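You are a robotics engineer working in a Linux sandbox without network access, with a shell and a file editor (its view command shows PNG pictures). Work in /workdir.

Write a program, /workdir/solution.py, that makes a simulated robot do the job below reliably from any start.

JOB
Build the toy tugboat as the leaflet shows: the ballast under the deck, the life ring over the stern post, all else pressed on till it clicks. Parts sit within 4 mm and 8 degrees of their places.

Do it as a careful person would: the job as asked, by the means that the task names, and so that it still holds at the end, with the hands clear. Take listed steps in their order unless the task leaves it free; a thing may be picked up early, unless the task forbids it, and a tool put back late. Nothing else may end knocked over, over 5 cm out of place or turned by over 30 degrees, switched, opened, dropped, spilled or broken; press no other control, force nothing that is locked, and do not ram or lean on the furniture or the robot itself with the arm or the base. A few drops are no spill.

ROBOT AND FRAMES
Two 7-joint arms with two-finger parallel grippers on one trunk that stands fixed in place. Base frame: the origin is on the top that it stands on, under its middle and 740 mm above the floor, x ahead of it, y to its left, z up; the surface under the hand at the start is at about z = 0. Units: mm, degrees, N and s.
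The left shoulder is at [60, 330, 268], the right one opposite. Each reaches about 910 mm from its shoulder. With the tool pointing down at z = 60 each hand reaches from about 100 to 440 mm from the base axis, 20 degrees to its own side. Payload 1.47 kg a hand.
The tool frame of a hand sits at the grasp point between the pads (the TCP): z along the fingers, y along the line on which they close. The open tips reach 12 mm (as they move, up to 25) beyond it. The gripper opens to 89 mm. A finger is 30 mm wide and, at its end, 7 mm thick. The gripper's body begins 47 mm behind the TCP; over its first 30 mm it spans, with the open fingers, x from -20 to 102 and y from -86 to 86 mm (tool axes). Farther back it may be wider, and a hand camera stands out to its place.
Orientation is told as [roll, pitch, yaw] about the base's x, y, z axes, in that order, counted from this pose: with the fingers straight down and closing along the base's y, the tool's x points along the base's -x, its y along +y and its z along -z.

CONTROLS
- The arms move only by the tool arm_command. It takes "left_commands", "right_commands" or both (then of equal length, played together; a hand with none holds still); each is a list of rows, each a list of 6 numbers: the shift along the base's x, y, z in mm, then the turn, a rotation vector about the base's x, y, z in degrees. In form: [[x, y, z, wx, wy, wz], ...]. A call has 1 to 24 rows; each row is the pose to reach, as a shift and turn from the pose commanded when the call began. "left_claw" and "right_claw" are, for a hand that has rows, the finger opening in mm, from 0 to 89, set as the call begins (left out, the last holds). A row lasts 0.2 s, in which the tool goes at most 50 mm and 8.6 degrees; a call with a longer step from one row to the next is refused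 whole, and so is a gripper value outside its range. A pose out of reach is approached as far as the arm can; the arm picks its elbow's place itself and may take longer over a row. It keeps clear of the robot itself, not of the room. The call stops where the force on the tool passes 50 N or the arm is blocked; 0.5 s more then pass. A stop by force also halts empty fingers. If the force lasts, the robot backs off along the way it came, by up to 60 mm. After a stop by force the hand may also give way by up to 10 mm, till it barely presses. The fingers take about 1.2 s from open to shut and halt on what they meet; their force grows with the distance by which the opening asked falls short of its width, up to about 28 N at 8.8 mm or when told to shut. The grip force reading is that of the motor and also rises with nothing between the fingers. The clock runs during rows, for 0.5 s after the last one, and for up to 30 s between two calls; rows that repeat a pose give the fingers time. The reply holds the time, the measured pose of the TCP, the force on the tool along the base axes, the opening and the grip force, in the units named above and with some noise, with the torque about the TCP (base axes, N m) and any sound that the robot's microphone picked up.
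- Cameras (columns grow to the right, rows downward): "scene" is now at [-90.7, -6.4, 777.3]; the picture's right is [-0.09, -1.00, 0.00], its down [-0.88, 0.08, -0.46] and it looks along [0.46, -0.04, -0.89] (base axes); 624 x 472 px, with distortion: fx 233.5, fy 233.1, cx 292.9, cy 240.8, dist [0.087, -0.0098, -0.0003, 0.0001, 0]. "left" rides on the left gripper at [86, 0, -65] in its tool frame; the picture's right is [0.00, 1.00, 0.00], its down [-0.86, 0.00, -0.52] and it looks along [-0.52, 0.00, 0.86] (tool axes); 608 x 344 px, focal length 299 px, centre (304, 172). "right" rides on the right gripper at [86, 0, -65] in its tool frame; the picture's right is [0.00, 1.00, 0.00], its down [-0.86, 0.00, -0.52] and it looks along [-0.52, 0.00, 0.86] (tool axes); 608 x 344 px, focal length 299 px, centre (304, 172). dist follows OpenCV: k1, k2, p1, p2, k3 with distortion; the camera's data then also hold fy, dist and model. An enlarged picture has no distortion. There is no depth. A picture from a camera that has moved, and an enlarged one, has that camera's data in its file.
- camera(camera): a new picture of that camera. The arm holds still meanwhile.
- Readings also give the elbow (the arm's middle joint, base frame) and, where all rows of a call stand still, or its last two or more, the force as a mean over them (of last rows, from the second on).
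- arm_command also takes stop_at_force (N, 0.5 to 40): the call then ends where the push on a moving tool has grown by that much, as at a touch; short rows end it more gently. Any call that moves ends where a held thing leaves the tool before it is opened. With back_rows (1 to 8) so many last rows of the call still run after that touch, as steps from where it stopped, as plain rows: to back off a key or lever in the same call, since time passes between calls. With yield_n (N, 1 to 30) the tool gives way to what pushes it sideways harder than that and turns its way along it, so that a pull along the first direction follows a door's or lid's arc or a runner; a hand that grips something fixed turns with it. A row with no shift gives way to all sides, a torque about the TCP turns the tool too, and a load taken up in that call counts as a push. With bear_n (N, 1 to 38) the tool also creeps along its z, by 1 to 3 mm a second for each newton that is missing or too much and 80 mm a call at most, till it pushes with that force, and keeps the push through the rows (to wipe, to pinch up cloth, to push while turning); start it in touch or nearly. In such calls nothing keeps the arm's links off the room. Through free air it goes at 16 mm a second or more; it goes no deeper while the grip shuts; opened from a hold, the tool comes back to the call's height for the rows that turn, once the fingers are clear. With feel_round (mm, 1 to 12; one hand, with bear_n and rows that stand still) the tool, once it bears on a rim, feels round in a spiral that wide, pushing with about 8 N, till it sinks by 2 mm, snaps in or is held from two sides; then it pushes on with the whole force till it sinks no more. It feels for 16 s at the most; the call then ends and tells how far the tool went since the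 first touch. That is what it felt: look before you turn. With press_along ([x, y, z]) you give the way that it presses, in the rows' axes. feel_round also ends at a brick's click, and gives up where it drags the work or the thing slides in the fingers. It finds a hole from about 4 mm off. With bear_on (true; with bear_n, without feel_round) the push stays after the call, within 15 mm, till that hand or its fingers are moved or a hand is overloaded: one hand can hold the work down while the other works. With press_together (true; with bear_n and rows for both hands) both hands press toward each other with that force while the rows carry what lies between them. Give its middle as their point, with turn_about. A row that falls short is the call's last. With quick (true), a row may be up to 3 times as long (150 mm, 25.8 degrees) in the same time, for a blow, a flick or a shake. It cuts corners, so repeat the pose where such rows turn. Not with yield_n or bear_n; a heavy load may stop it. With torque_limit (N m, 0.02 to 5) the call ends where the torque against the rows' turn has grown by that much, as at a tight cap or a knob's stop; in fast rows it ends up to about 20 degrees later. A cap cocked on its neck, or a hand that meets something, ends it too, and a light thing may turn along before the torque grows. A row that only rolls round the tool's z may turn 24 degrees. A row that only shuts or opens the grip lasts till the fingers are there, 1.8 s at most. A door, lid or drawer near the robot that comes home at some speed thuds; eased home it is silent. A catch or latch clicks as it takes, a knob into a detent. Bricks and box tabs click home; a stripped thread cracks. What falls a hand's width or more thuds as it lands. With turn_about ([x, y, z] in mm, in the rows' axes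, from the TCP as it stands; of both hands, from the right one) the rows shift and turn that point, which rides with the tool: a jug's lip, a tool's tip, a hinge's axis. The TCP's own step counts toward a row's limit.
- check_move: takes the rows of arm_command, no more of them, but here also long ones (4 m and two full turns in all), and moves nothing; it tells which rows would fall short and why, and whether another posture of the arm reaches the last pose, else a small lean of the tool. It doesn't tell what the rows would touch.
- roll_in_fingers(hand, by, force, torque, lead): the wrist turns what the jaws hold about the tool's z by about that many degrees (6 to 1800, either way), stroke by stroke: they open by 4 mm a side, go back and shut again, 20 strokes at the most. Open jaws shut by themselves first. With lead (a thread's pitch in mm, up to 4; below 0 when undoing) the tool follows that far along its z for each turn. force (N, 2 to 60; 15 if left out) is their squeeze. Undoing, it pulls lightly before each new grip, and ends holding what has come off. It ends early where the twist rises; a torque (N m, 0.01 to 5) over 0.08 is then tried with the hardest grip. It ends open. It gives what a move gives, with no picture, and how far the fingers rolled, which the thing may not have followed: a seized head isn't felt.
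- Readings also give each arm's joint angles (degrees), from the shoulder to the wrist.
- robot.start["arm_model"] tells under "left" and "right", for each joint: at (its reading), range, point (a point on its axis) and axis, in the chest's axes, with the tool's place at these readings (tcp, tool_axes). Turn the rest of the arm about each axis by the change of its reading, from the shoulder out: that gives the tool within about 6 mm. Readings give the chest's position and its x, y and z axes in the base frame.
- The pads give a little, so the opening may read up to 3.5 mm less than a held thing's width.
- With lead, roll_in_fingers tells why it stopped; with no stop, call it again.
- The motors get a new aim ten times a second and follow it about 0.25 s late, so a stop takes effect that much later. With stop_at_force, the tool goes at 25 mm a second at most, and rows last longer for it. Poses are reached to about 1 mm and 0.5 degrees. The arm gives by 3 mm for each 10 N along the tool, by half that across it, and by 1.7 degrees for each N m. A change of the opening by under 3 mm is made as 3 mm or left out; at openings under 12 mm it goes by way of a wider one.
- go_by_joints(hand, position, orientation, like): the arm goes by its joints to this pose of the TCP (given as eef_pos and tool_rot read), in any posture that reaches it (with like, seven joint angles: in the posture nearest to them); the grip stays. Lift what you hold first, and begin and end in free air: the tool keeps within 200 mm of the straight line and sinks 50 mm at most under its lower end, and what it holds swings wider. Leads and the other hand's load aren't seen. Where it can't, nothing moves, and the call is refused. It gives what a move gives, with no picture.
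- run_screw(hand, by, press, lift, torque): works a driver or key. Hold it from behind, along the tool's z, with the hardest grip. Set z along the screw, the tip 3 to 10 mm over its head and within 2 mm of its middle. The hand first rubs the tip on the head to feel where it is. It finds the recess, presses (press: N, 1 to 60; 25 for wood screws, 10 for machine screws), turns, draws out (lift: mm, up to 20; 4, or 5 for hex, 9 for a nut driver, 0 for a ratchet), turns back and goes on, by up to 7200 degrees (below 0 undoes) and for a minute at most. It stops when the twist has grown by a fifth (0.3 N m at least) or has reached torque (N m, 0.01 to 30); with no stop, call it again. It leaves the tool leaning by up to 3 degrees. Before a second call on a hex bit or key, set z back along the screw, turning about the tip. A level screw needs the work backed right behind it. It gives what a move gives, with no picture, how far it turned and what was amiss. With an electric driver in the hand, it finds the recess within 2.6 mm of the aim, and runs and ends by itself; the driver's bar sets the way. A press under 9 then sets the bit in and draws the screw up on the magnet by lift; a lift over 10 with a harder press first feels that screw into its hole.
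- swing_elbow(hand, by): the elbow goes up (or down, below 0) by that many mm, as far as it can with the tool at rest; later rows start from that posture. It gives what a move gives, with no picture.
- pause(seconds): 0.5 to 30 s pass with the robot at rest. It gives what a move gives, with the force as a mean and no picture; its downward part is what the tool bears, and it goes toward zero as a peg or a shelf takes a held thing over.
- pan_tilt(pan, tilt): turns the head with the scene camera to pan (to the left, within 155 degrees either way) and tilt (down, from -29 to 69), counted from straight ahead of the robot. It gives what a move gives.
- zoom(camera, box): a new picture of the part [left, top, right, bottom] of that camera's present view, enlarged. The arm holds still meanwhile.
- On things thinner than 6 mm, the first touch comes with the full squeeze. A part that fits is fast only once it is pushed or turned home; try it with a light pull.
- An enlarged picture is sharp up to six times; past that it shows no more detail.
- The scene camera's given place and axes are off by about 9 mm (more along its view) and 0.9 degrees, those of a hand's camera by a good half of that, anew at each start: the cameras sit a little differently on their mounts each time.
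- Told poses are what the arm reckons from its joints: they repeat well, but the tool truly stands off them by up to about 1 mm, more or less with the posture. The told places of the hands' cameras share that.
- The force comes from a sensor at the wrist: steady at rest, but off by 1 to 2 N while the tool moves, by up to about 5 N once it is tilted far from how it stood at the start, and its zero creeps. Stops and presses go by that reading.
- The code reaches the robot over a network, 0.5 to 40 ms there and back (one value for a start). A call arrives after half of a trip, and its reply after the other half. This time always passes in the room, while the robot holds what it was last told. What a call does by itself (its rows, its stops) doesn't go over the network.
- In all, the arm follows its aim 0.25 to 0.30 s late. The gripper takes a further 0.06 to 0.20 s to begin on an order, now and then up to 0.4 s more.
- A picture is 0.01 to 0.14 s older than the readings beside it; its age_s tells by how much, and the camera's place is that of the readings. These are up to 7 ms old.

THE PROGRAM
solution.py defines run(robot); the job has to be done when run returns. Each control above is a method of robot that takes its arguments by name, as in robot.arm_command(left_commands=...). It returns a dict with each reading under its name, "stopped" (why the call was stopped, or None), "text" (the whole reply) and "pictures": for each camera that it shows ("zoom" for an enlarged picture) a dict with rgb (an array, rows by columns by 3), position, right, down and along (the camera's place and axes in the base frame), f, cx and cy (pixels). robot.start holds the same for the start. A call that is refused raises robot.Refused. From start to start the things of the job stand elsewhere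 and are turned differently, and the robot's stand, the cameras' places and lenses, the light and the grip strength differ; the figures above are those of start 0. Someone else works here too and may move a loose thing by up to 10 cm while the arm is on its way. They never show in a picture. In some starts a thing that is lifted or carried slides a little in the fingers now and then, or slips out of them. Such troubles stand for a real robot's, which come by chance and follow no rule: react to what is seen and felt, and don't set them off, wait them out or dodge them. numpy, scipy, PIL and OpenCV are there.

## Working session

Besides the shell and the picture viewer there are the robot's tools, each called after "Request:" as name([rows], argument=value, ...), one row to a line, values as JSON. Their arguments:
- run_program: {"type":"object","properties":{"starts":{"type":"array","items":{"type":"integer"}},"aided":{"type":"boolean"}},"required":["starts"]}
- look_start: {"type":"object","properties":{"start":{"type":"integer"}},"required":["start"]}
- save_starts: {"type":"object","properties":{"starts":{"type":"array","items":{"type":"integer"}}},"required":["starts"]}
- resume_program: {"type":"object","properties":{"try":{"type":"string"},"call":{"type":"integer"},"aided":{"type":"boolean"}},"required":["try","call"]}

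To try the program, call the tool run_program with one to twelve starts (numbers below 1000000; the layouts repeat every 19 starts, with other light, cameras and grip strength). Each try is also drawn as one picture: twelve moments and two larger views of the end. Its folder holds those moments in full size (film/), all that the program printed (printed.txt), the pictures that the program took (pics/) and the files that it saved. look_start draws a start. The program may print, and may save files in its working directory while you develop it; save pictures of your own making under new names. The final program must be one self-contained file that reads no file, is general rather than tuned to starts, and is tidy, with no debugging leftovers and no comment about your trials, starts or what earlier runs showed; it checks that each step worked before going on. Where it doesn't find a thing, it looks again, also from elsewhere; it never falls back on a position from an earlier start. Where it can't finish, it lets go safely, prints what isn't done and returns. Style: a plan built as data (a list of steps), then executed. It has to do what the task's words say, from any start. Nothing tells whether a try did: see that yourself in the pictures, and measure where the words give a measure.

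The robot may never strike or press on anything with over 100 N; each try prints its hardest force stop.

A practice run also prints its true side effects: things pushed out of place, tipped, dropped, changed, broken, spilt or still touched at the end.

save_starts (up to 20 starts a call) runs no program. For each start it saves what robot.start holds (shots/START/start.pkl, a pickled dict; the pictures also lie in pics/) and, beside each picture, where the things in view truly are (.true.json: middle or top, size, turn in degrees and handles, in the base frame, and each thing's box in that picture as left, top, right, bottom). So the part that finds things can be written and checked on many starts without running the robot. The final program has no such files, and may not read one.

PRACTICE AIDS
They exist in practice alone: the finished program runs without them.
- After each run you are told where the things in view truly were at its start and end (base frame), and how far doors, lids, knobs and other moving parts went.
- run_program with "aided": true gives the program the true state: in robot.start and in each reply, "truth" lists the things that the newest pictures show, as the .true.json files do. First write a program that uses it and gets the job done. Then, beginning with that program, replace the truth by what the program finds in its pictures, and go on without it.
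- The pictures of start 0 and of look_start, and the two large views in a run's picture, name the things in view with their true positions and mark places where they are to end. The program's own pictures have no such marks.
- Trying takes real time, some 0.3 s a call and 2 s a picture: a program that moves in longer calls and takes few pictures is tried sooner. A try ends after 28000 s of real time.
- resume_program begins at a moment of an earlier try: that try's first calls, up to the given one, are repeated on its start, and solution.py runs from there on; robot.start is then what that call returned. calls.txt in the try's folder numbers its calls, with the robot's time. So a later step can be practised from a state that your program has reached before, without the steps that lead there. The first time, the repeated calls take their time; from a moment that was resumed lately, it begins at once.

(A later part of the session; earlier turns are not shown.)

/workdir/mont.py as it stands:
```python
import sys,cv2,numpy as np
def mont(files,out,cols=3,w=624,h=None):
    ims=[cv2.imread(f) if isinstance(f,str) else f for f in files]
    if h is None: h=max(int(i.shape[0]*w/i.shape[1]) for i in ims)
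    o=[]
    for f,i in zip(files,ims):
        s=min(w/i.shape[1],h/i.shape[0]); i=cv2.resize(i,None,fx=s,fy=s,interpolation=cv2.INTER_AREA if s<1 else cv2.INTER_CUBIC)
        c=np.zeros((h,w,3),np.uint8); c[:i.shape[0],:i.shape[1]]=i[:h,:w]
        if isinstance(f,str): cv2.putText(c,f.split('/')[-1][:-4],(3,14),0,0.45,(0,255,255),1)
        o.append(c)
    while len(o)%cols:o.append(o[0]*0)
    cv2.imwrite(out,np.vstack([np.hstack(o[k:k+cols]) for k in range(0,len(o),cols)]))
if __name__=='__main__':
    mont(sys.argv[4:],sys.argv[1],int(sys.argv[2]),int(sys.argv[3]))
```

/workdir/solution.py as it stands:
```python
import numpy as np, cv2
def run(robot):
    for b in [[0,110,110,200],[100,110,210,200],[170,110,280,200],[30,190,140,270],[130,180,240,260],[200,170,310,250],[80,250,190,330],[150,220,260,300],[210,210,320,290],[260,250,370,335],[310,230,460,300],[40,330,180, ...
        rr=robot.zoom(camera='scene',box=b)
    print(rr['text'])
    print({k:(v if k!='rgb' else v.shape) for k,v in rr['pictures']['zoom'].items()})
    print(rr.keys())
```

View /workdir/pics/a.png

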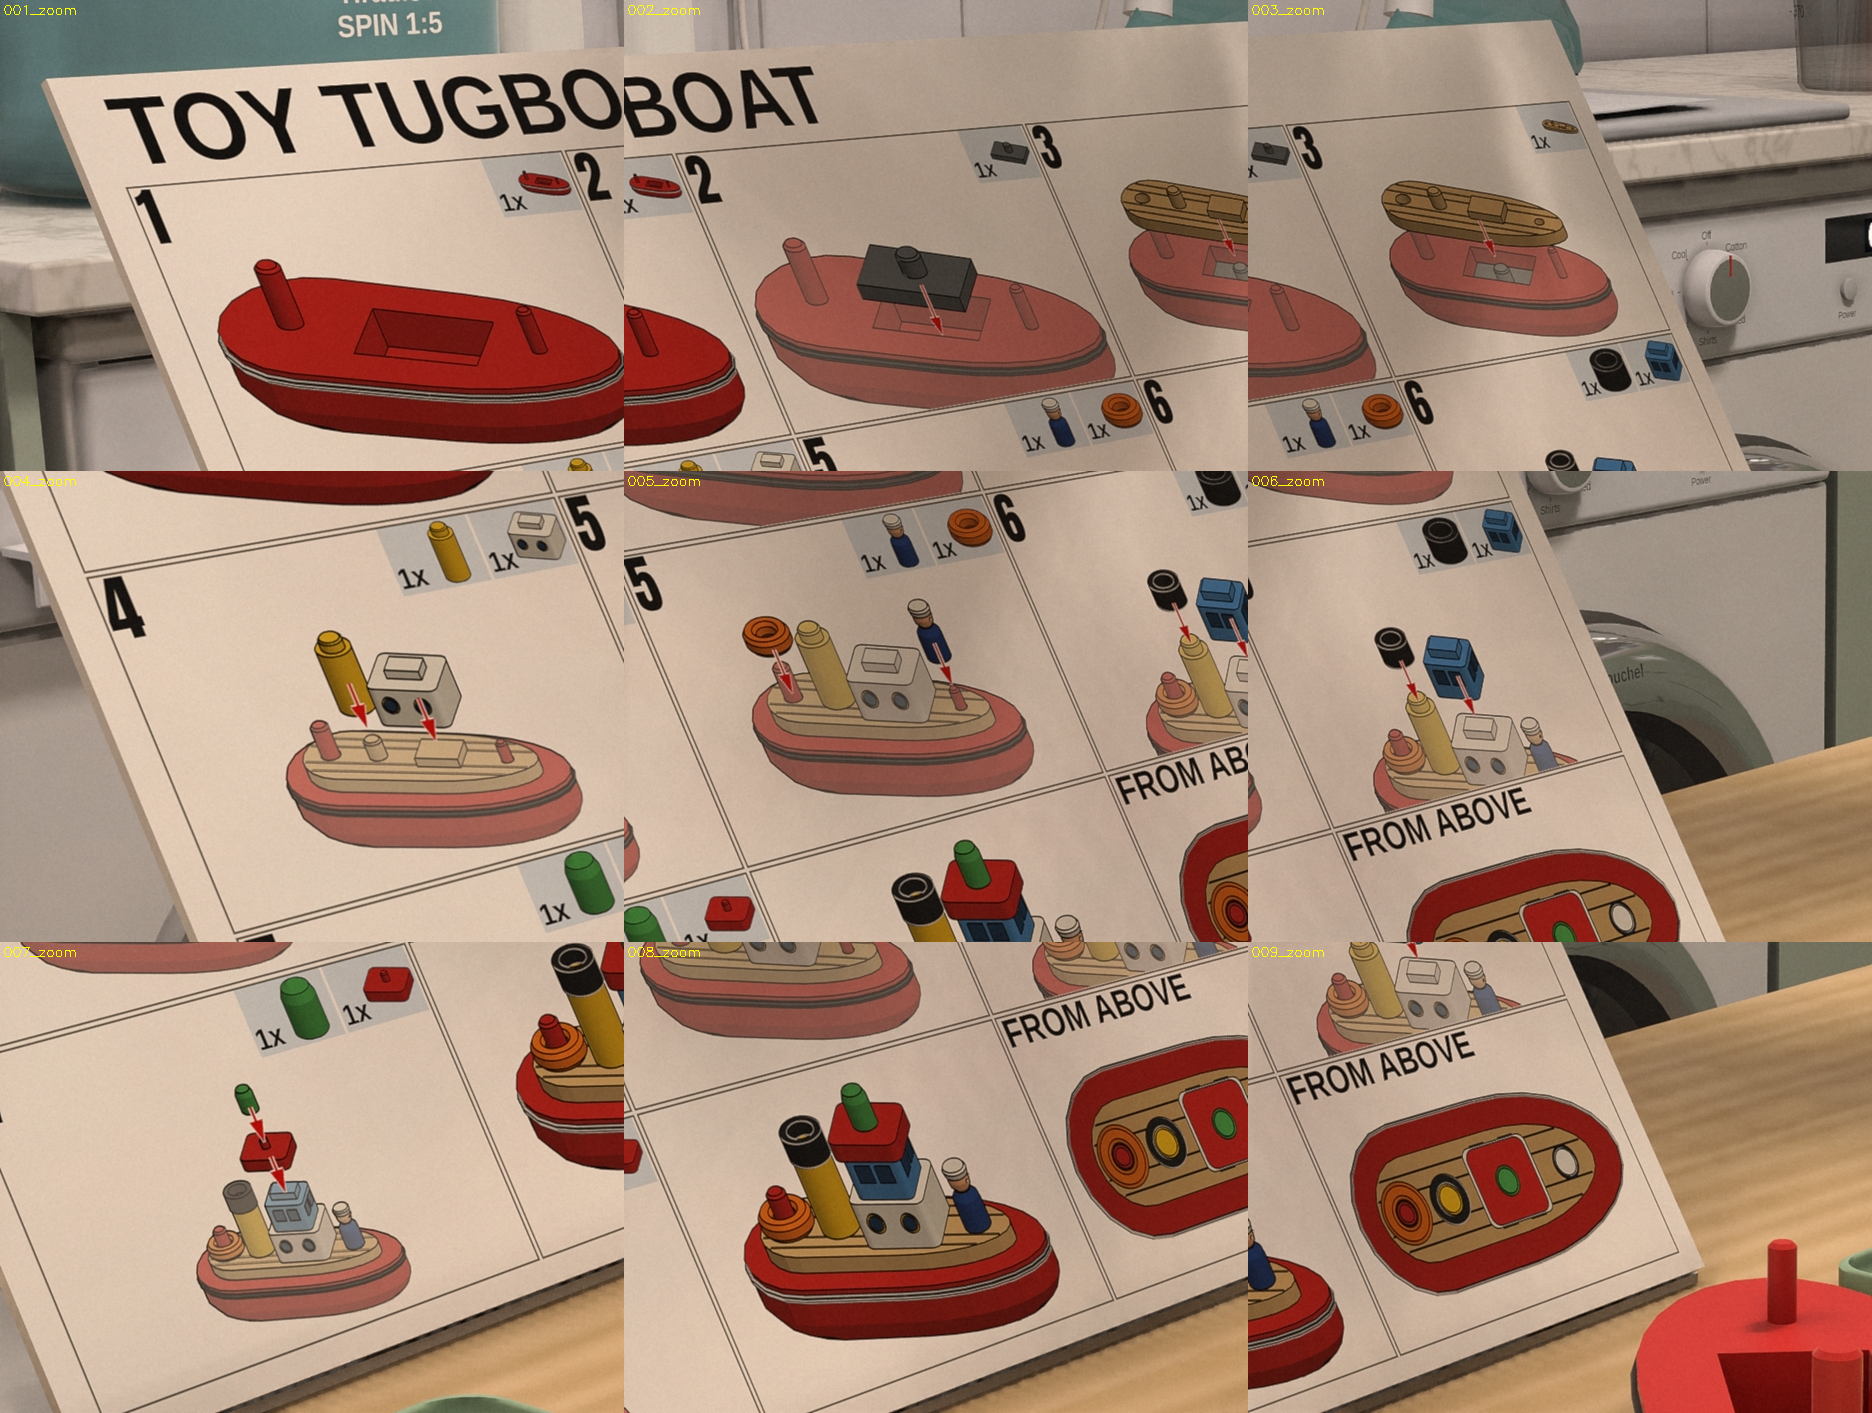

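View /workdir/pics/b.png

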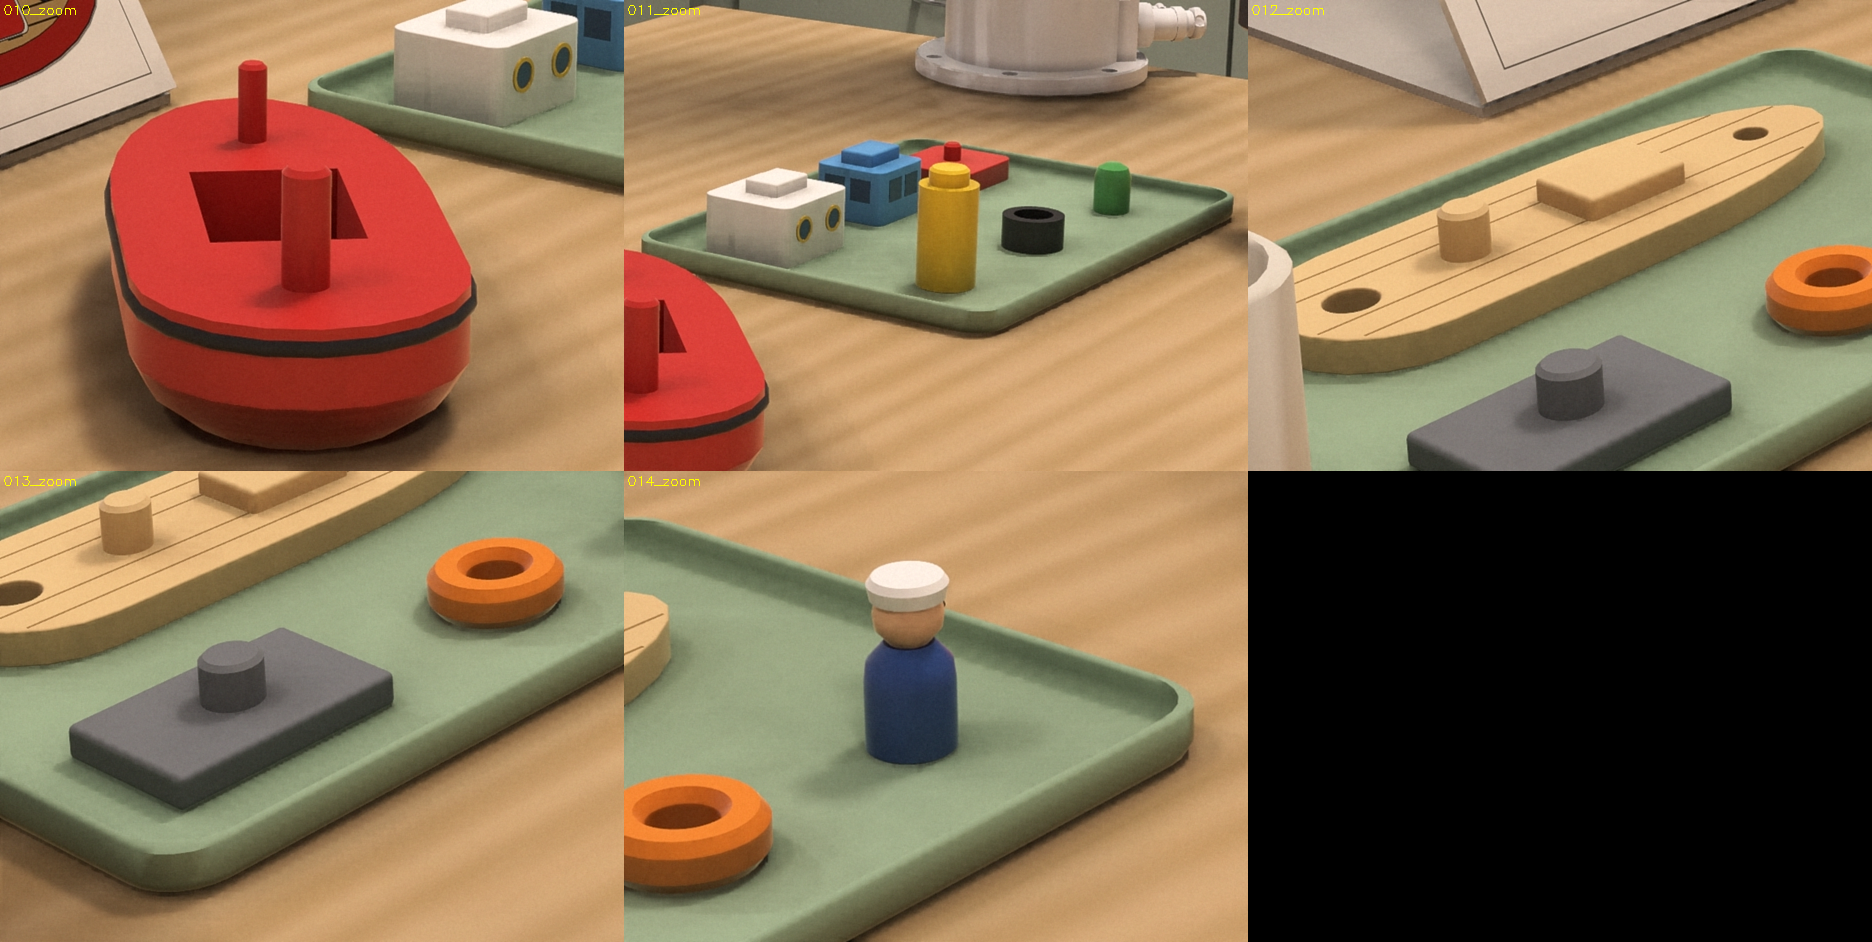

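```bash
cd /workdir; cat > show.py <<'E'
import pickle,json,numpy as np,cv2
from scipy.spatial.transform import Rotation as Ro
np.set_printoptions(precision=2,suppress=True,linewidth=200)
R0=np.diag([-1.,1,-1])
for i in range(19):
    s=pickle.load(open(f'shots/{i}/start.pkl','rb'))
    o=f'{i} '
    for h in ['left','right']:
        p=s['pictures'][h]
        R=Ro.from_euler('xyz',s[h+'_tool_rot'],degrees=True).as_matrix()@R0
        o+=f"{R.T@(p['position']-s[h+'_eef_pos'])} {R.T@p['along']} {p['f']} {p['cx']} {p['cy']} {p['rgb'].shape[:2]} {p.get('dist')} j={s[h+'_joint angles']} | "
    p=s['pictures']['scene']
    print(o,p['f'],p.get('model'),p.get('dist'))
E
python3 show.py; python3 mont.py pics/a.png 4 456 shots/{1,2,5,7,10,12,13,15}/pics/000_{left,right}.png
```

```text
0 [ 85.6   0.2 -64.1] [-0.52  0.    0.86] 298.6 304.0 172.0 (344, 608) None j=[40.4, 16.9, 5.2, 91.4, -1.6, 71.7, -134.1] | [ 87.    -0.19 -64.3 ] [-0.52 -0.    0.86] 298.6 304.0 172.0 (344, 608) None j=[-85.2, -15.3, -2.2, 117.4, -0.6, 77.9, 92.8] |  233.5 radial [ 0.09 -0.01 -0.    0.    0.  ]
1 [ 87.3  -0.1 -63.5] [-0.52  0.    0.86] 298.6 304.0 172.0 (344, 608) None j=[-54.6, -19.1, 27.0, 119.0, 8.8, 78.3, 149.3] | [ 85.3    0.15 -64.2 ] [-0.52  0.    0.85] 298.6 304.0 172.0 (344, 608) None j=[27.0, 5.7, 11.2, 99.3, -1.1, 75.1, -141.5] |  648.7 radial [ 0.09 -0.01 -0.    0.    0.  ]
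2 [ 85.6    0.71 -63.8 ] [-0.52 -0.    0.86] 298.6 304.0 172.0 (344, 608) None j=[23.0, 6.2, 15.6, 101.1, -1.8, 73.0, -141.0] | [ 86.6   -0.81 -64.4 ] [-0.52  0.    0.86] 298.6 304.0 172.0 (344, 608) None j=[-54.1, -36.3, 38.8, 127.5, 21.9, 82.8, 156.0] |  627.9 radial [ 0.09 -0.01 -0.    0.    0.  ]
3 [ 85.99   0.45 -63.95] [-0.52 -0.    0.86] 298.6 304.0 172.0 (344, 608) None j=[34.0, 13.7, 9.1, 99.5, -2.4, 66.9, -136.2] | [ 86.5  -0.6 -64.5] [-0.52 -0.    0.86] 298.6 304.0 172.0 (344, 608) None j=[-83.1, -14.9, -4.8, 110.6, -1.2, 84.3, 92.5] |  227.8 radial [ 0.09 -0.01 -0.    0.    0.  ]
4 [ 86.19   0.69 -63.75] [-0.52  0.    0.86] 298.6 304.0 172.0 (344, 608) None j=[39.1, 5.4, 11.1, 99.0, -1.1, 75.7, -129.5] | [ 86.6   -0.81 -64.1 ] [-0.52  0.    0.86] 298.6 304.0 172.0 (344, 608) None j=[-84.9, -14.8, -3.6, 124.6, -1.0, 70.2, 92.1] |  531.1 radial [ 0.09 -0.01 -0.    0.    0.  ]
5 [ 85.41   0.41 -63.85] [-0.52 -0.    0.86] 298.6 304.0 172.0 (344, 608) None j=[-38.2, -27.4, 20.7, 122.7, 9.3, 83.4, 159.2] | [ 87.1  -0.7 -64.5] [-0.52 -0.    0.86] 298.6 304.0 172.0 (344, 608) None j=[24.0, 5.2, 13.7, 91.3, -1.2, 83.7, -142.2] |  537.8 radial [ 0.09 -0.01 -0.    0.    0.  ]
6 [ 86.   -0.5 -63.9] [-0.52  0.    0.86] 298.6 304.0 172.0 (344, 608) None j=[43.3, 2.5, 4.8, 101.8, -0.2, 75.8, -131.9] | [ 87.2    0.54 -64.3 ] [-0.52  0.    0.86] 298.6 304.0 172.0 (344, 608) None j=[-85.8, -15.3, -1.0, 120.0, -0.3, 75.2, 93.2] |  648.7 radial [ 0.09 -0.01 -0.    0.    0.  ]
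7 [ 86.58   1.05 -63.9 ] [-0.52  0.    0.86] 298.6 304.0 172.0 (344, 608) None j=[25.8, 7.7, 14.0, 99.5, -2.0, 72.8, -139.7] | [ 85.6  -1.  -64.4] [-0.52  0.    0.86] 298.6 304.0 172.0 (344, 608) None j=[-56.0, -37.2, 31.2, 122.5, 18.2, 90.4, 149.9] |  283.7 radial [ 0.09 -0.01 -0.    0.    0.  ]
8 [ 85.8  -0.1 -63.6] [-0.52  0.    0.86] 298.6 304.0 172.0 (344, 608) None j=[31.1, 11.0, 11.2, 87.8, -2.2, 81.4, -137.6] | [ 87.4   0.1 -64.3] [-0.52  0.    0.86] 298.6 304.0 172.0 (344, 608) None j=[-65.0, -19.5, 39.2, 123.3, 12.8, 72.4, 148.7] |  647.2 radial [ 0.09 -0.01 -0.    0.    0.  ]
9 [ 87.3   0.4 -63.8] [-0.52  0.    0.86] 298.6 304.0 172.0 (344, 608) None j=[26.1, 12.5, 18.0, 87.4, -3.9, 80.7, -135.6] | [ 90.09  -0.29 -61.62] [-0.52  0.    0.86] 298.6 304.0 172.0 (344, 608) None j=[-89.5, -14.7, 0.5, 125.3, 0.3, 69.4, 90.9] |  256.3 radial [ 0.09 -0.01 -0.    0.    0.  ]
10 [ 86.3   -0.87 -63.41] [-0.52 -0.    0.86] 298.6 304.0 172.0 (344, 608) None j=[48.4, 7.9, 2.8, 86.2, -0.5, 86.1, -128.8] | [ 86.8   1.2 -64.3] [-0.52 -0.    0.86] 298.6 304.0 172.0 (344, 608) None j=[-83.6, -15.1, -4.4, 112.5, -1.2, 82.5, 92.3] |  648.7 radial [ 0.09 -0.01 -0.    0.    0.  ]
11 [ 86.8    1.21 -63.8 ] [-0.52 -0.    0.86] 298.6 304.0 172.0 (344, 608) None j=[-58.8, -23.1, 23.4, 119.5, 9.0, 81.9, 141.6] | [ 85.9   -0.81 -64.11] [-0.52 -0.    0.86] 298.6 304.0 172.0 (344, 608) None j=[40.0, 14.4, 3.4, 80.0, -0.6, 85.4, -136.5] |  585.0 radial [ 0.09 -0.01 -0.    0.    0.  ]
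12 [ 85.9   -0.75 -64.  ] [-0.52  0.    0.85] 298.6 304.0 172.0 (344, 608) None j=[-38.9, -29.2, 17.5, 125.6, 8.5, 82.5, 155.3] | [ 87.1   0.9 -64.5] [-0.52  0.    0.85] 298.6 304.0 172.0 (344, 608) None j=[16.1, 25.3, 24.9, 80.2, -10.6, 76.8, -138.6] |  648.7 radial [ 0.09 -0.01 -0.    0.    0.  ]
13 [ 87.01   0.3  -64.05] [-0.52 -0.    0.86] 298.6 304.0 172.0 (344, 608) None j=[-48.6, -18.5, 30.4, 120.2, 9.5, 76.1, 158.2] | [ 85.81  -0.45 -64.15] [-0.52 -0.    0.86] 298.6 304.0 172.0 (344, 608) None j=[28.9, 7.7, 10.8, 93.4, -1.4, 79.1, -140.0] |  526.5 radial [ 0.09 -0.01 -0.    0.    0.  ]
14 [ 85.8    0.35 -63.9 ] [-0.52 -0.    0.86] 298.6 304.0 172.0 (344, 608) None j=[43.8, 3.4, 4.6, 104.3, -0.3, 72.4, -131.4] | [ 86.79  -0.25 -64.45] [-0.52 -0.    0.86] 298.6 304.0 172.0 (344, 608) None j=[-68.5, -19.0, 43.2, 115.9, 13.2, 78.4, 150.4] |  224.4 radial [ 0.09 -0.01 -0.    0.    0.  ]
15 [ 86.2  -0.8 -63.9] [-0.52  0.    0.86] 298.6 304.0 172.0 (344, 608) None j=[-83.0, -15.2, -1.2, 121.3, -0.3, 73.8, 95.9] | [ 86.9   0.7 -64.3] [-0.52  0.    0.86] 298.6 304.0 172.0 (344, 608) None j=[31.1, 9.3, 9.5, 86.0, -1.5, 84.8, -139.3] |  648.7 radial [ 0.09 -0.01 -0.    0.    0.  ]
16 [ 86.59   0.6  -63.85] [-0.52  0.    0.86] 298.6 304.0 172.0 (344, 608) None j=[81.7, -45.1, -45.9, 124.8, -30.7, 90.1, -134.5] | [ 85.6  -0.6 -64.4] [-0.52 -0.    0.86] 298.6 304.0 172.0 (344, 608) None j=[7.7, 7.4, 25.2, 103.0, -3.4, 70.3, -146.2] |  547.1 radial [ 0.09 -0.01 -0.    0.    0.  ]
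17 [ 86.23  -0.6  -64.  ] [-0.52 -0.    0.86] 298.6 304.0 172.0 (344, 608) None j=[57.1, -44.4, -44.4, 131.9, -29.4, 84.1, -154.4] | [ 86.3   1.  -64.4] [-0.52 -0.    0.86] 298.6 304.0 172.0 (344, 608) None j=[36.9, -8.6, 3.7, 112.8, 0.6, 75.9, -139.6] |  276.2 radial [ 0.09 -0.01 -0.    0.    0.  ]
18 [ 85.7    0.15 -63.6 ] [-0.52  0.    0.86] 298.6 304.0 172.0 (344, 608) None j=[27.7, 5.8, 10.4, 89.9, -1.1, 84.4, -142.0] | [ 87.3  -0.3 -64.2] [-0.52 -0.    0.86] 298.6 304.0 172.0 (344, 608) None j=[-60.4, -27.7, 30.5, 123.2, 13.8, 81.4, 145.0] |  306.2 radial [ 0.09 -0.01 -0.    0.    0.  ]
```

View /workdir/pics/a.png

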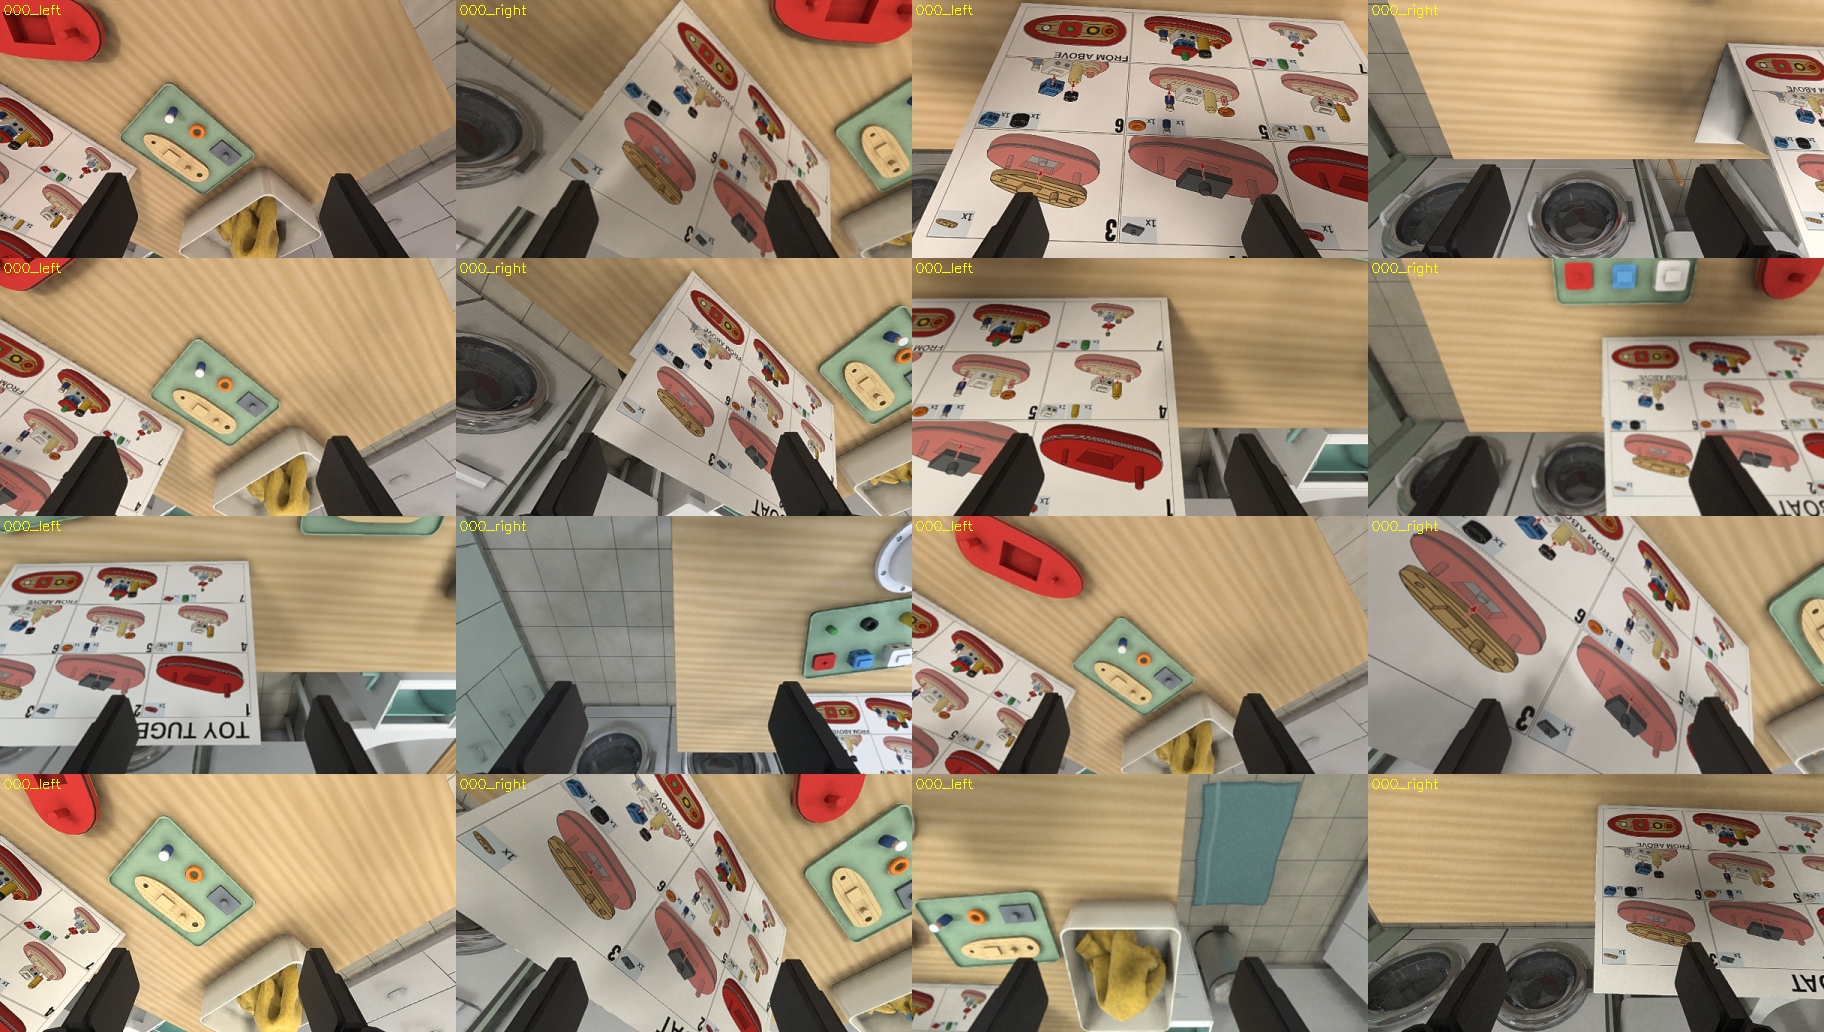

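```bash
mkdir -p /workdir/dev; cd /workdir; cat > dev/base.py <<'E'
import numpy as np, cv2, pickle, time
from scipy.spatial.transform import Rotation as Ro
np.set_printoptions(precision=2,suppress=True,linewidth=200)
R0=np.diag([-1.,1,-1])
def rot(rpy): return Ro.from_euler('xyz',rpy,degrees=True).as_matrix()@R0
class Rig:
    def __init__(s,robot):
        s.r=robot; s.s=dict(robot.start); s.log=[]
    def upd(s,r):
        s.s.update({k:v for k,v in r.items() if k!='pictures'}); return r
    def pose(s,h): return np.array(s.s[h+'_eef_pos'],float),rot(s.s[h+'_tool_rot'])
    def rows(s,h,p,R=None,turn=None,step=40):
        p0,Ra=s.pose(h)
        d=np.array(p,float)-p0
        w=np.zeros(3) if R is None else Ro.from_matrix(R@Ra.T).as_rotvec(degrees=True)
        if turn is not None: w=np.array([0,0,turn],float)
        n=max(1,int(np.ceil(max(np.linalg.norm(d)/step,np.linalg.norm(w)/8.2))))
        return d,w,n
    def go(s,h,p,R=None,turn=None,step=40,claw=None,**kw):
        d,w,n=s.rows(h,p,R,turn,step)
        k=0
        while k<n:
            m=min(24,n-k)
            rows=[list(np.r_[d,w]*(i+1)/n) for i in range(m)]
            a={h+'_commands':rows}
            if claw is not None:a[h+'_claw']=claw
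            r=s.upd(s.r.arm_command(**a,**kw)); k+=m
            if r['stopped']: print('STOP',r['stopped']); break
        print(h,'go',np.array(p),'->',s.s[h+'_eef_pos'],s.s[h+'_tool_rot'],s.s[h+'_joint angles'],s.s[h+'_force'],s.s['clock'])
        return r
    def pic(s,h,box=None,tag=''):
        r=s.r.camera(camera=h) if box is None else s.r.zoom(camera=h,box=box)
        s.upd(r)
        p=r['pictures'][h if box is None else 'zoom']
        s.log.append(dict(p,hand=h,tag=tag,box=box,state={k:v for k,v in s.s.items() if k not in('pictures','arm_model')}))
        return p
    def save(s): pickle.dump(s.log,open('log.pkl','wb'))
E
cat > dev/e1.py <<'E'
def run(robot):
    g=Rig(robot)
    r=g.go('left',[400,-65,330],rot([0,0,0]))
    print(r['text']); print(r.keys(), r.get('pictures',{}).keys())
    g.go('left',[330,200,250],rot([0,0,0]))
    r=robot.camera(camera='left'); print(r['text'])
    g.go('right',[330,-450,300],rot([0,0,0]))
    g.go('right',[330,-370,200],rot([0,0,0]))
    g.pic('right')
    for h,pts in [('right',[(300,-330),(270,-330),(250,-330),(230,-330),(210,-330),(190,-330),(180,-330)]),('left',[(199,-295),(196,-367),(194,-439),(103,-49)])]:
        for x,y in pts:
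            for yaw in ([0,90,-90,170] if h=='right' else [0,-90,90]):
                p0,Ra=g.pose(h)
                rows=[[x-p0[0],y-p0[1],150-p0[2],0,0,yaw],[x-p0[0],y-p0[1],25-p0[2],0,0,yaw]]
                t=time.time()
                r=robot.check_move(**{h+'_commands':rows})
                print(h,x,y,yaw,round(time.time()-t,2),r['text'])
    print(r)
    g.save()
E
cat dev/base.py dev/e1.py > solution.py
```

```text
(no output)
```

Request:
run_program(starts=[0])

```text
start 0: the program ran to its end; ended at 8 s after 46 calls; force stops 0; side effects: none; picture: runs/005_start0/film.png
truly, at the start (base frame, mm): tugboat hull middle [209.0, -58.0, 33.0], turned -85.0 degrees; ballast block middle [194.0, 264.0, 13.0], turned -83.0 degrees; life ring middle [203.0, 188.0, 9.0], turned -83.0 degrees; tugboat deck middle [281.0, 210.0, 15.0], turned -83.0 degrees; tugboat cabin middle [281.0, -298.0, 20.0], turned -92.0 degrees; wheelhouse middle [278.0, -372.0, 19.0], turned -92.0 degrees; wheelhouse roof middle [275.0, -444.0, 13.0], turned -92.0 degrees; roof lamp middle [194.0, -439.0, 15.0], turned -92.0 degrees; tugboat funnel middle [199.0, -295.0, 29.0], turned -92.0 degrees; funnel top middle [196.0, -367.0, 11.0], turned -92.0 degrees; toy sailor middle [211.0, 128.0, 22.0], turned -83.0 degrees; tugboat leaflet middle [482.0, -40.0, 133.0], turned -98.0 degrees; deck tray middle [244.0, 205.0, 6.0], turned -83.0 degrees
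truly, at the end (base frame, mm): tugboat hull middle [209.0, -58.0, 33.0], turned -85.0 degrees; ballast block middle [194.0, 264.0, 13.0], turned -83.0 degrees; life ring middle [203.0, 188.0, 9.0], turned -83.0 degrees; tugboat deck middle [281.0, 210.0, 15.0], turned -83.0 degrees; tugboat cabin middle [281.0, -298.0, 20.0], turned -92.0 degrees; wheelhouse middle [278.0, -372.0, 19.0], turned -92.0 degrees; wheelhouse roof middle [275.0, -444.0, 13.0], turned -92.0 degrees; toy sailor middle [211.0, 128.0, 22.0], turned -83.0 degrees; cabin tray middle [238.0, -369.0, 6.0], turned -92.0 degrees; deck tray middle [244.0, 205.0, 6.0], turned -83.0 degrees; tugboat leaflet middle [482.0, -40.0, 133.0], turned -98.0 degrees; yellow t-shirt middle [309.0, 449.0, 42.0], its own corners (two of the hem, then the upper outer ends) [[309.0, 523.0, 5.0], [323.0, 450.0, 5.0], [216.0, 396.0, 5.0], [394.0, 499.0, 5.0]], the middle of its top edge [300.0, 370.0, 11.0], 19% lying open; small washing basket middle [310.0, 450.0, 43.0], turned 180.0 degrees
w 1, 2 (row 1: the arm would meet the robot's body; short by 5.0 mm and 6.0 degrees; no clear posture reaches the last pose from here; it does with the tool turned by [-9.0, 12.0, 0.0] degrees about the base axes)
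left 199 -295 0 1.0 left hand would fall short: row 1, 2 (row 1: the arm would meet the other arm; short by 101.0 mm and 0.0 degrees; no clear posture reaches the last pose from here; it does with the tool turned by [-21.0, 21.0, 0.0] degrees about the base axes)
left 199 -295 -90 0.95 left hand would fall short: row 1, 2 (row 1: the arm would meet the other arm; short by 89.0 mm and 15.0 degrees; no clear posture reaches the last pose from here; it does with the tool turned by [0.0, 15.0, 0.0] degrees about the base axes)
left 199 -295 90 0.77 left hand would fall short: row 1, 2 (row 1: the arm would meet the other arm; short by 138.0 mm and 23.0 degrees; no clear posture reaches the last pose from here; it does with the tool turned by [-11.0, 11.0, 0.0] degrees about the base axes)
left 196 -367 0 0.83 left hand would fall short: row 1, 2 (row 1: the arm would meet the other arm; short by 177.0 mm and 0.0 degrees; no clear posture reaches the last pose from here)
left 196 -367 -90 0.88 left hand would fall short: row 1, 2 (row 1: the arm would meet the other arm; short by 175.0 mm and 26.0 degrees; no clear posture reaches the last pose from here)
left 196 -367 90 0.86 left hand would fall short: row 1, 2 (row 1: the arm would meet the other arm; short by 208.0 mm and 32.0 degrees; no clear posture reaches the last pose from here)
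left 194 -439 0 0.83 left hand would fall short: row 1, 2 (row 1: the arm would meet the other arm; short by 252.0 mm and 0.0 degrees; no clear posture reaches the last pose from here)
left 194 -439 -90 0.9 left hand would fall short: row 1, 2 (row 1: the arm would meet the other arm; short by 245.0 mm and 33.0 degrees; no clear posture reaches the last pose from here)
left 194 -439 90 0.89 left hand would fall short: row 1, 2 (row 1: the arm would meet the other arm; short by 276.0 mm and 37.0 degrees; no clear posture reaches the last pose from here)
left 103 -49 0 0.2 every row is in reach
left 103 -49 -90 0.76 left hand would fall short: row 2 (row 2: joint 1 at its end (1 is at the shoulder); short by 39.0 mm and 0.0 degrees; another posture of the arm reaches the last pose)
left 103 -49 90 0.19 every row is in reach
{'stopped': None, 'text': 'every row is in reach', 'every row is in reach': '', 'pictures': {}}
```

```bash
cd /workdir; ls runs/005_start0 runs/005_start0/pics; cut -c1-330 runs/005_start0/printed.txt | head -90
```

```text
runs/005_start0:
calls.txt
film
film.png
log.pkl
pics
printed.txt
solution.py

runs/005_start0/pics:
000_left.json
000_left.png
000_right.json
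000_right.png
000_scene.json
000_scene.png
003_left.json
003_left.png
007_right.json
007_right.png
left go [400 -65 330] -> [399.8, -65.1, 330.5] [0.0, -0.1, 0.0] [42.3, 8.5, 7.7, 89.9, -1.2, 81.6, -129.9] [0.0, -0.2, -0.1] 1.3
clock: 1.3
left_eef_pos: [399.8, -65.1, 330.5]
left_tool_rot: [0.0, -0.1, 0.0]
left_force: [0.0, -0.2, -0.1]
left_torque: [0.04, 0.0, 0.0]
left_finger_gap: 88.7
left_grasp_force: 0.2
left_joint angles: [42.3, 8.5, 7.7, 89.9, -1.2, 81.6, -129.9]
left_elbow: [124.9, 260.9, 550.0]
right_eef_pos: [75.6, -729.9, 321.0]
right_tool_rot: [0.1, 0.0, 0.0]
right_force: [0.1, 0.0, 0.0]
right_torque: [0.0, 0.01, 0.0]
right_finger_gap: 88.7
right_grasp_force: 0.0
right_joint angles: [-85.2, -15.3, -2.2, 117.5, -0.6, 77.9, 92.8]
right_elbow: [56.0, -304.0, 565.1]
left joints allow a turn about the tool's z of: [40.0, -300.0]
chest position: [0.1, -0.0, 268.1]
chest axes: [[1.0, 0.0, 0.0], [0.0, 1.0, 0.0], [0.0, 0.0, 1.0]]
head pan, tilt: [-5.3, 62.5]
dict_keys(['stopped', 'text', 'clock', 'left_eef_pos', 'left_tool_rot', 'left_force', 'left_torque', 'left_finger_gap', 'left_grasp_force', 'left_joint angles', 'left_elbow', 'right_eef_pos', 'right_tool_rot', 'right_force', 'right_torque', 'right_finger_gap', 'right_grasp_force', 'right_joint angles', 'right_elbow', "left joint
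left go [330 200 250] -> [329.8, 200.3, 249.2] [0.0, 0.0, 0.0] [32.2, -35.3, -5.4, 144.7, -3.3, 70.4, -151.1] [0.0, -0.3, 0.2] 3.6
taken
right go [ 330 -450  300] -> [330.4, -449.9, 299.8] [0.0, 0.1, 0.0] [-67.3, -44.1, 30.7, 136.1, 20.8, 84.1, 133.6] [-0.1, -0.1, 0.4] 6.3
right go [ 330 -370  200] -> [329.7, -369.9, 200.2] [0.0, 0.1, 0.0] [-57.9, -53.4, 41.7, 153.1, 33.5, 74.9, 140.3] [-0.2, -0.3, 0.2] 7.6
right 300 -330 0 0.35 every row is in reach
right 300 -330 90 0.2 every row is in reach
right 300 -330 -90 0.55 right hand would fall short: row 1, 2 (row 1: joint 2, 7 at its end (1 is at the shoulder); short by 19.0 mm and 23.0 degrees; another posture of the arm reaches the last pose)
right 300 -330 170 0.21 every row is in reach
right 270 -330 0 0.36 every row is in reach
right 270 -330 90 0.63 every row is in reach
right 270 -330 -90 0.46 right hand would fall short: row 1, 2 (row 1: joint 2, 7 at its end (1 is at the shoulder); short by 23.0 mm and 22.0 degrees; another posture of the arm reaches the last pose)
right 270 -330 170 0.21 every row is in reach
right 250 -330 0 0.37 right hand would fall short: row 2 (row 2: the arm would meet the robot's body; short by 60.0 mm and 0.0 degrees; another posture of the arm reaches the last pose)
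right 250 -330 90 0.7 right hand would fall short: row 2 (row 2: the arm would meet the robot's body; short by 21.0 mm and 0.0 degrees; another posture of the arm reaches the last pose)
right 250 -330 -90 0.5 right hand would fall short: row 1, 2 (row 1: joint 2, 7 at its end (1 is at the shoulder); short by 26.0 mm and 22.0 degrees; another posture of the arm reaches the last pose)
right 250 -330 170 0.86 right hand would fall short: row 2 (row 2: the arm would meet the robot's body; short by 21.0 mm and 0.0 degrees; another posture of the arm reaches the last pose)
right 230 -330 0 0.37 right hand would fall short: row 2 (row 2: the arm would meet the robot's body; short by 111.0 mm and 0.0 degrees; no clear posture reaches the last pose from here; it does with the tool turned by [0.0, 15.0, 0.0] degrees about the base axes)
right 230 -330 90 0.59 right hand would fall short: row 2 (row 2: joint 2, 4 at its end (1 is at the shoulder); short by 24.0 mm and 0.0 degrees; another posture of the arm reaches the last pose)
right 230 -330 -90 0.54 right hand would fall short: row 1, 2 (row 1: the arm would meet the robot's body; short by 68.0 mm and 51.0 degrees; another posture of the arm reaches the last pose)
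right 230 -330 170 0.88 right hand would fall short: row 2 (row 2: joint 4 at its end (1 is at the shoulder); short by 11.0 mm and 0.0 degrees; another posture of the arm reaches the last pose)
right 210 -330 0 0.38 right hand would fall short: row 1, 2 (row 1: the arm would meet the robot's body; short by 23.0 mm and 0.0 degrees; no clear posture reaches the last pose from here; it does with the tool turned by [-21.0, 21.0, 0.0] degrees about the base axes)
right 210 -330 90 0.63 right hand would fall short: row 2 (row 2: the arm would meet the robot's body; short by 125.0 mm and 0.0 degrees; no clear posture reaches the last pose from here; it does with the tool turned by [0.0, 15.0, 0.0] degrees about the base axes)
right 210 -330 -90 0.48 right hand would fall short: row 1, 2 (row 1: the arm would meet the robot's body; short by 78.0 mm and 52.0 degrees; no clear posture reaches the last pose from here; it does with the tool turned by [0.0, 15.0, 0.0] degrees about the base axes)
right 210 -330 170 0.9 right hand would fall short: row 2 (row 2: joint 2, 4 at its end (1 is at the shoulder); short by 59.0 mm and 0.0 degrees; another posture of the arm reaches the last pose)
right 190 -330 0 0.38 right hand would fall short: row 1, 2 (row 1: the arm would meet the robot's body; short by 48.0 mm and 0.0 degrees; no clear posture reaches the last pose from here; it does with the tool turned by [0.0, 30.0, 0.0] degrees about the base axes)
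right 190 -330 90 0.66 right hand would fall short: row 1, 2 (row 1: the arm would meet the robot's body; short by 18.0 mm and 10.0 degrees; no clear posture reaches the last pose from here)
right 190 -330 -90 0.58 right hand would fall short: row 1, 2 (row 1: the arm would meet the robot's body; short by 97.0 mm and 57.0 degrees; no clear posture reaches the last pose from here)
right 190 -330 170 0.99 right hand would fall short: row 2 (row 2: the arm would meet the robot's body; short by 113.0 mm and 0.0 degrees; another posture of the arm reaches the last pose)
right 180 -330 0 0.41 right hand would fall short: row 1, 2 (row 1: the arm would meet the robot's body; short by 60.0 mm and 0.0 degrees; no clear posture reaches the last pose from here)
right 180 -330 90 0.56 right hand would fall short: row 1, 2 (row 1: the arm would meet the robot's body; short by 28.0 mm and 15.0 degrees; no clear posture reaches the last pose from here)
right 180 -330 -90 0.5 right hand would fall short: row 1, 2 (row 1: the arm would meet the robot's body; short by 99.0 mm and 54.0 degrees; no clear posture reaches the last pose from here)
right 180 -330 170 0.92 right hand would fall short: row 1, 2 (row 1: the arm would meet the robot's body; short by 5.0 mm and 6.0 degrees; no clear posture reaches the last pose from here; it does with the tool turned by [-9.0, 12.0, 0.0] degrees about the base axes)
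left 199 -295 0 1.0 left hand would fall short: row 1, 2 (row 1: the arm would meet the other arm; short by 101.0 mm and 0.0 degrees; no clear posture reaches the last pose from here; it does with the tool turned by [-21.0, 21.0, 0.0] degrees about the base axes)
left 199 -295 -90 0.95 left hand would fall short: row 1, 2 (row 1: the arm would meet the other arm; short by 89.0 mm and 15.0 degrees; no clear posture reaches the last pose from here; it does with the tool turned by [0.0, 15.0, 0.0] degrees about the base axes)
left 199 -295 90 0.77 left hand would fall short: row 1, 2 (row 1: the arm would meet the other arm; short by 138.0 mm and 23.0 degrees; no clear posture reaches the last pose from here; it does with the tool turned by [-11.0, 11.0, 0.0] degrees about the base axes)
left 196 -367 0 0.83 left hand would fall short: row 1, 2 (row 1: the arm would meet the other arm; short by 177.0 mm and 0.0 degrees; no clear posture reaches the last pose from here)
left 196 -367 -90 0.88 left hand would fall short: row 1, 2 (row 1: the arm would meet the other arm; short by 175.0 mm and 26.0 degrees; no clear posture reaches the last pose from here)
left 196 -367 90 0.86 left hand would fall short: row 1, 2 (row 1: the arm would meet the other arm; short by 208.0 mm and 32.0 degrees; no clear posture reaches the last pose from here)
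left 194 -439 0 0.83 left hand would fall short: row 1, 2 (row 1: the arm would meet the other arm; short by 252.0 mm and 0.0 degrees; no clear posture reaches the last pose from here)
left 194 -439 -90 0.9 left hand would fall short: row 1, 2 (row 1: the arm would meet the other arm; short by 245.0 mm and 33.0 degrees; no clear posture reaches the last pose from here)
left 194 -439 90 0.89 left hand would fall short: row 1, 2 (row 1: the arm would meet the other arm; short by 276.0 mm and 37.0 degrees; no clear posture reaches the last pose from here)
left 103 -49 0 0.2 every row is in reach
left 103 -49 -90 0.76 left hand would fall short: row 2 (row 2: joint 1 at its end (1 is at the shoulder); short by 39.0 mm and 0.0 degrees; another posture of the arm reaches the last pose)
left 103 -49 90 0.19 every row is in reach
{'stopped': None, 'text': 'every row is in reach', 'every row is in reach': '', 'pictures': {}}
```

```bash
cd /workdir; cat >> dev/base.py <<'E'
CAM=np.array([86,0,-64.]); ALONG=np.array([-0.5186,0,0.855])
def rz(a): return Ro.from_euler('z',a,degrees=True).as_matrix()
def ry(a): return Ro.from_euler('y',a,degrees=True).as_matrix()
def view(pt,yaw,d,tilt=0):
    R=rz(yaw)@ry(tilt)@R0
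    return np.array(pt,float)-d*(R@ALONG)-R@CAM,R
def zbox(k): return [304-304/k,172-172/k,304+304/k,172+172/k]
E
cat > dev/e2.py <<'E'
def run(robot):
    g=Rig(robot)
    T={t['name']:t for t in robot.start['truth']}
    def sweep(h,name,pt,yaws,d,k,tilt=0):
        for y in yaws:
            p,R=view(pt,y,d,tilt)
            g.go(h,p,R); robot.pause(seconds=0.5); g.upd(robot.pause(seconds=0.5))
            g.pic(h,None if k==1 else zbox(k),name)
    g.go('right',[350,-250,330],rot([0,0,0]))
    c=T['tugboat hull']['centre']
    g.go('left',[400,300,300],rot([0,0,-30]))
    sweep('left','hull',[c[0],c[1],38],[-44,-94,-140,-184,-230,-274,-184,-94],210,1.3)
    sweep('left','hull',[c[0],c[1],38],[-4],230,1.8,31.2)
    g.go('left',[500,350,250],rot([0,0,-45]))
    c=T['tugboat deck']['centre']
    sweep('left','deck',[c[0],c[1],13],[-45],250,2.4,31.2)
    sweep('left','deck',[c[0],c[1],13],[-45,-90,-135,-180,-225],240,1.8)
    for n in ['ballast block','life ring','toy sailor']:
        c=T[n]['centre']
        sweep('left',n,c,[-225,-135,-45] if n!='life ring' else [-45,-135,-225],240,4.5)
    g.go('left',[450,480,330],rot([0,0,-45]))
    g.go('right',[280,-50,250],rot([0,0,0]))
    for i,n in enumerate(['tugboat cabin','wheelhouse','wheelhouse roof','funnel top','tugboat funnel']):
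        c=T[n]['centre']
        sweep('right',n,c,[-47,-137,-227][::1 if i%2==0 else -1],200,3.5)
    sweep('right','roof lamp',T['roof lamp']['centre'],[-227,-180,-137],240,5)
    g.go('right',[280,-100,250],rot([0,0,-137]))
    for gap in [89,60,40,20,0]:
        g.upd(robot.arm_command(right_commands=[[0]*6]*3,right_claw=gap)); g.upd(robot.pause(seconds=1))
        g.pic('right',None,'fingers')
    g.save()
E
cat dev/base.py dev/e2.py > solution.py
```

```text
(no output)
```

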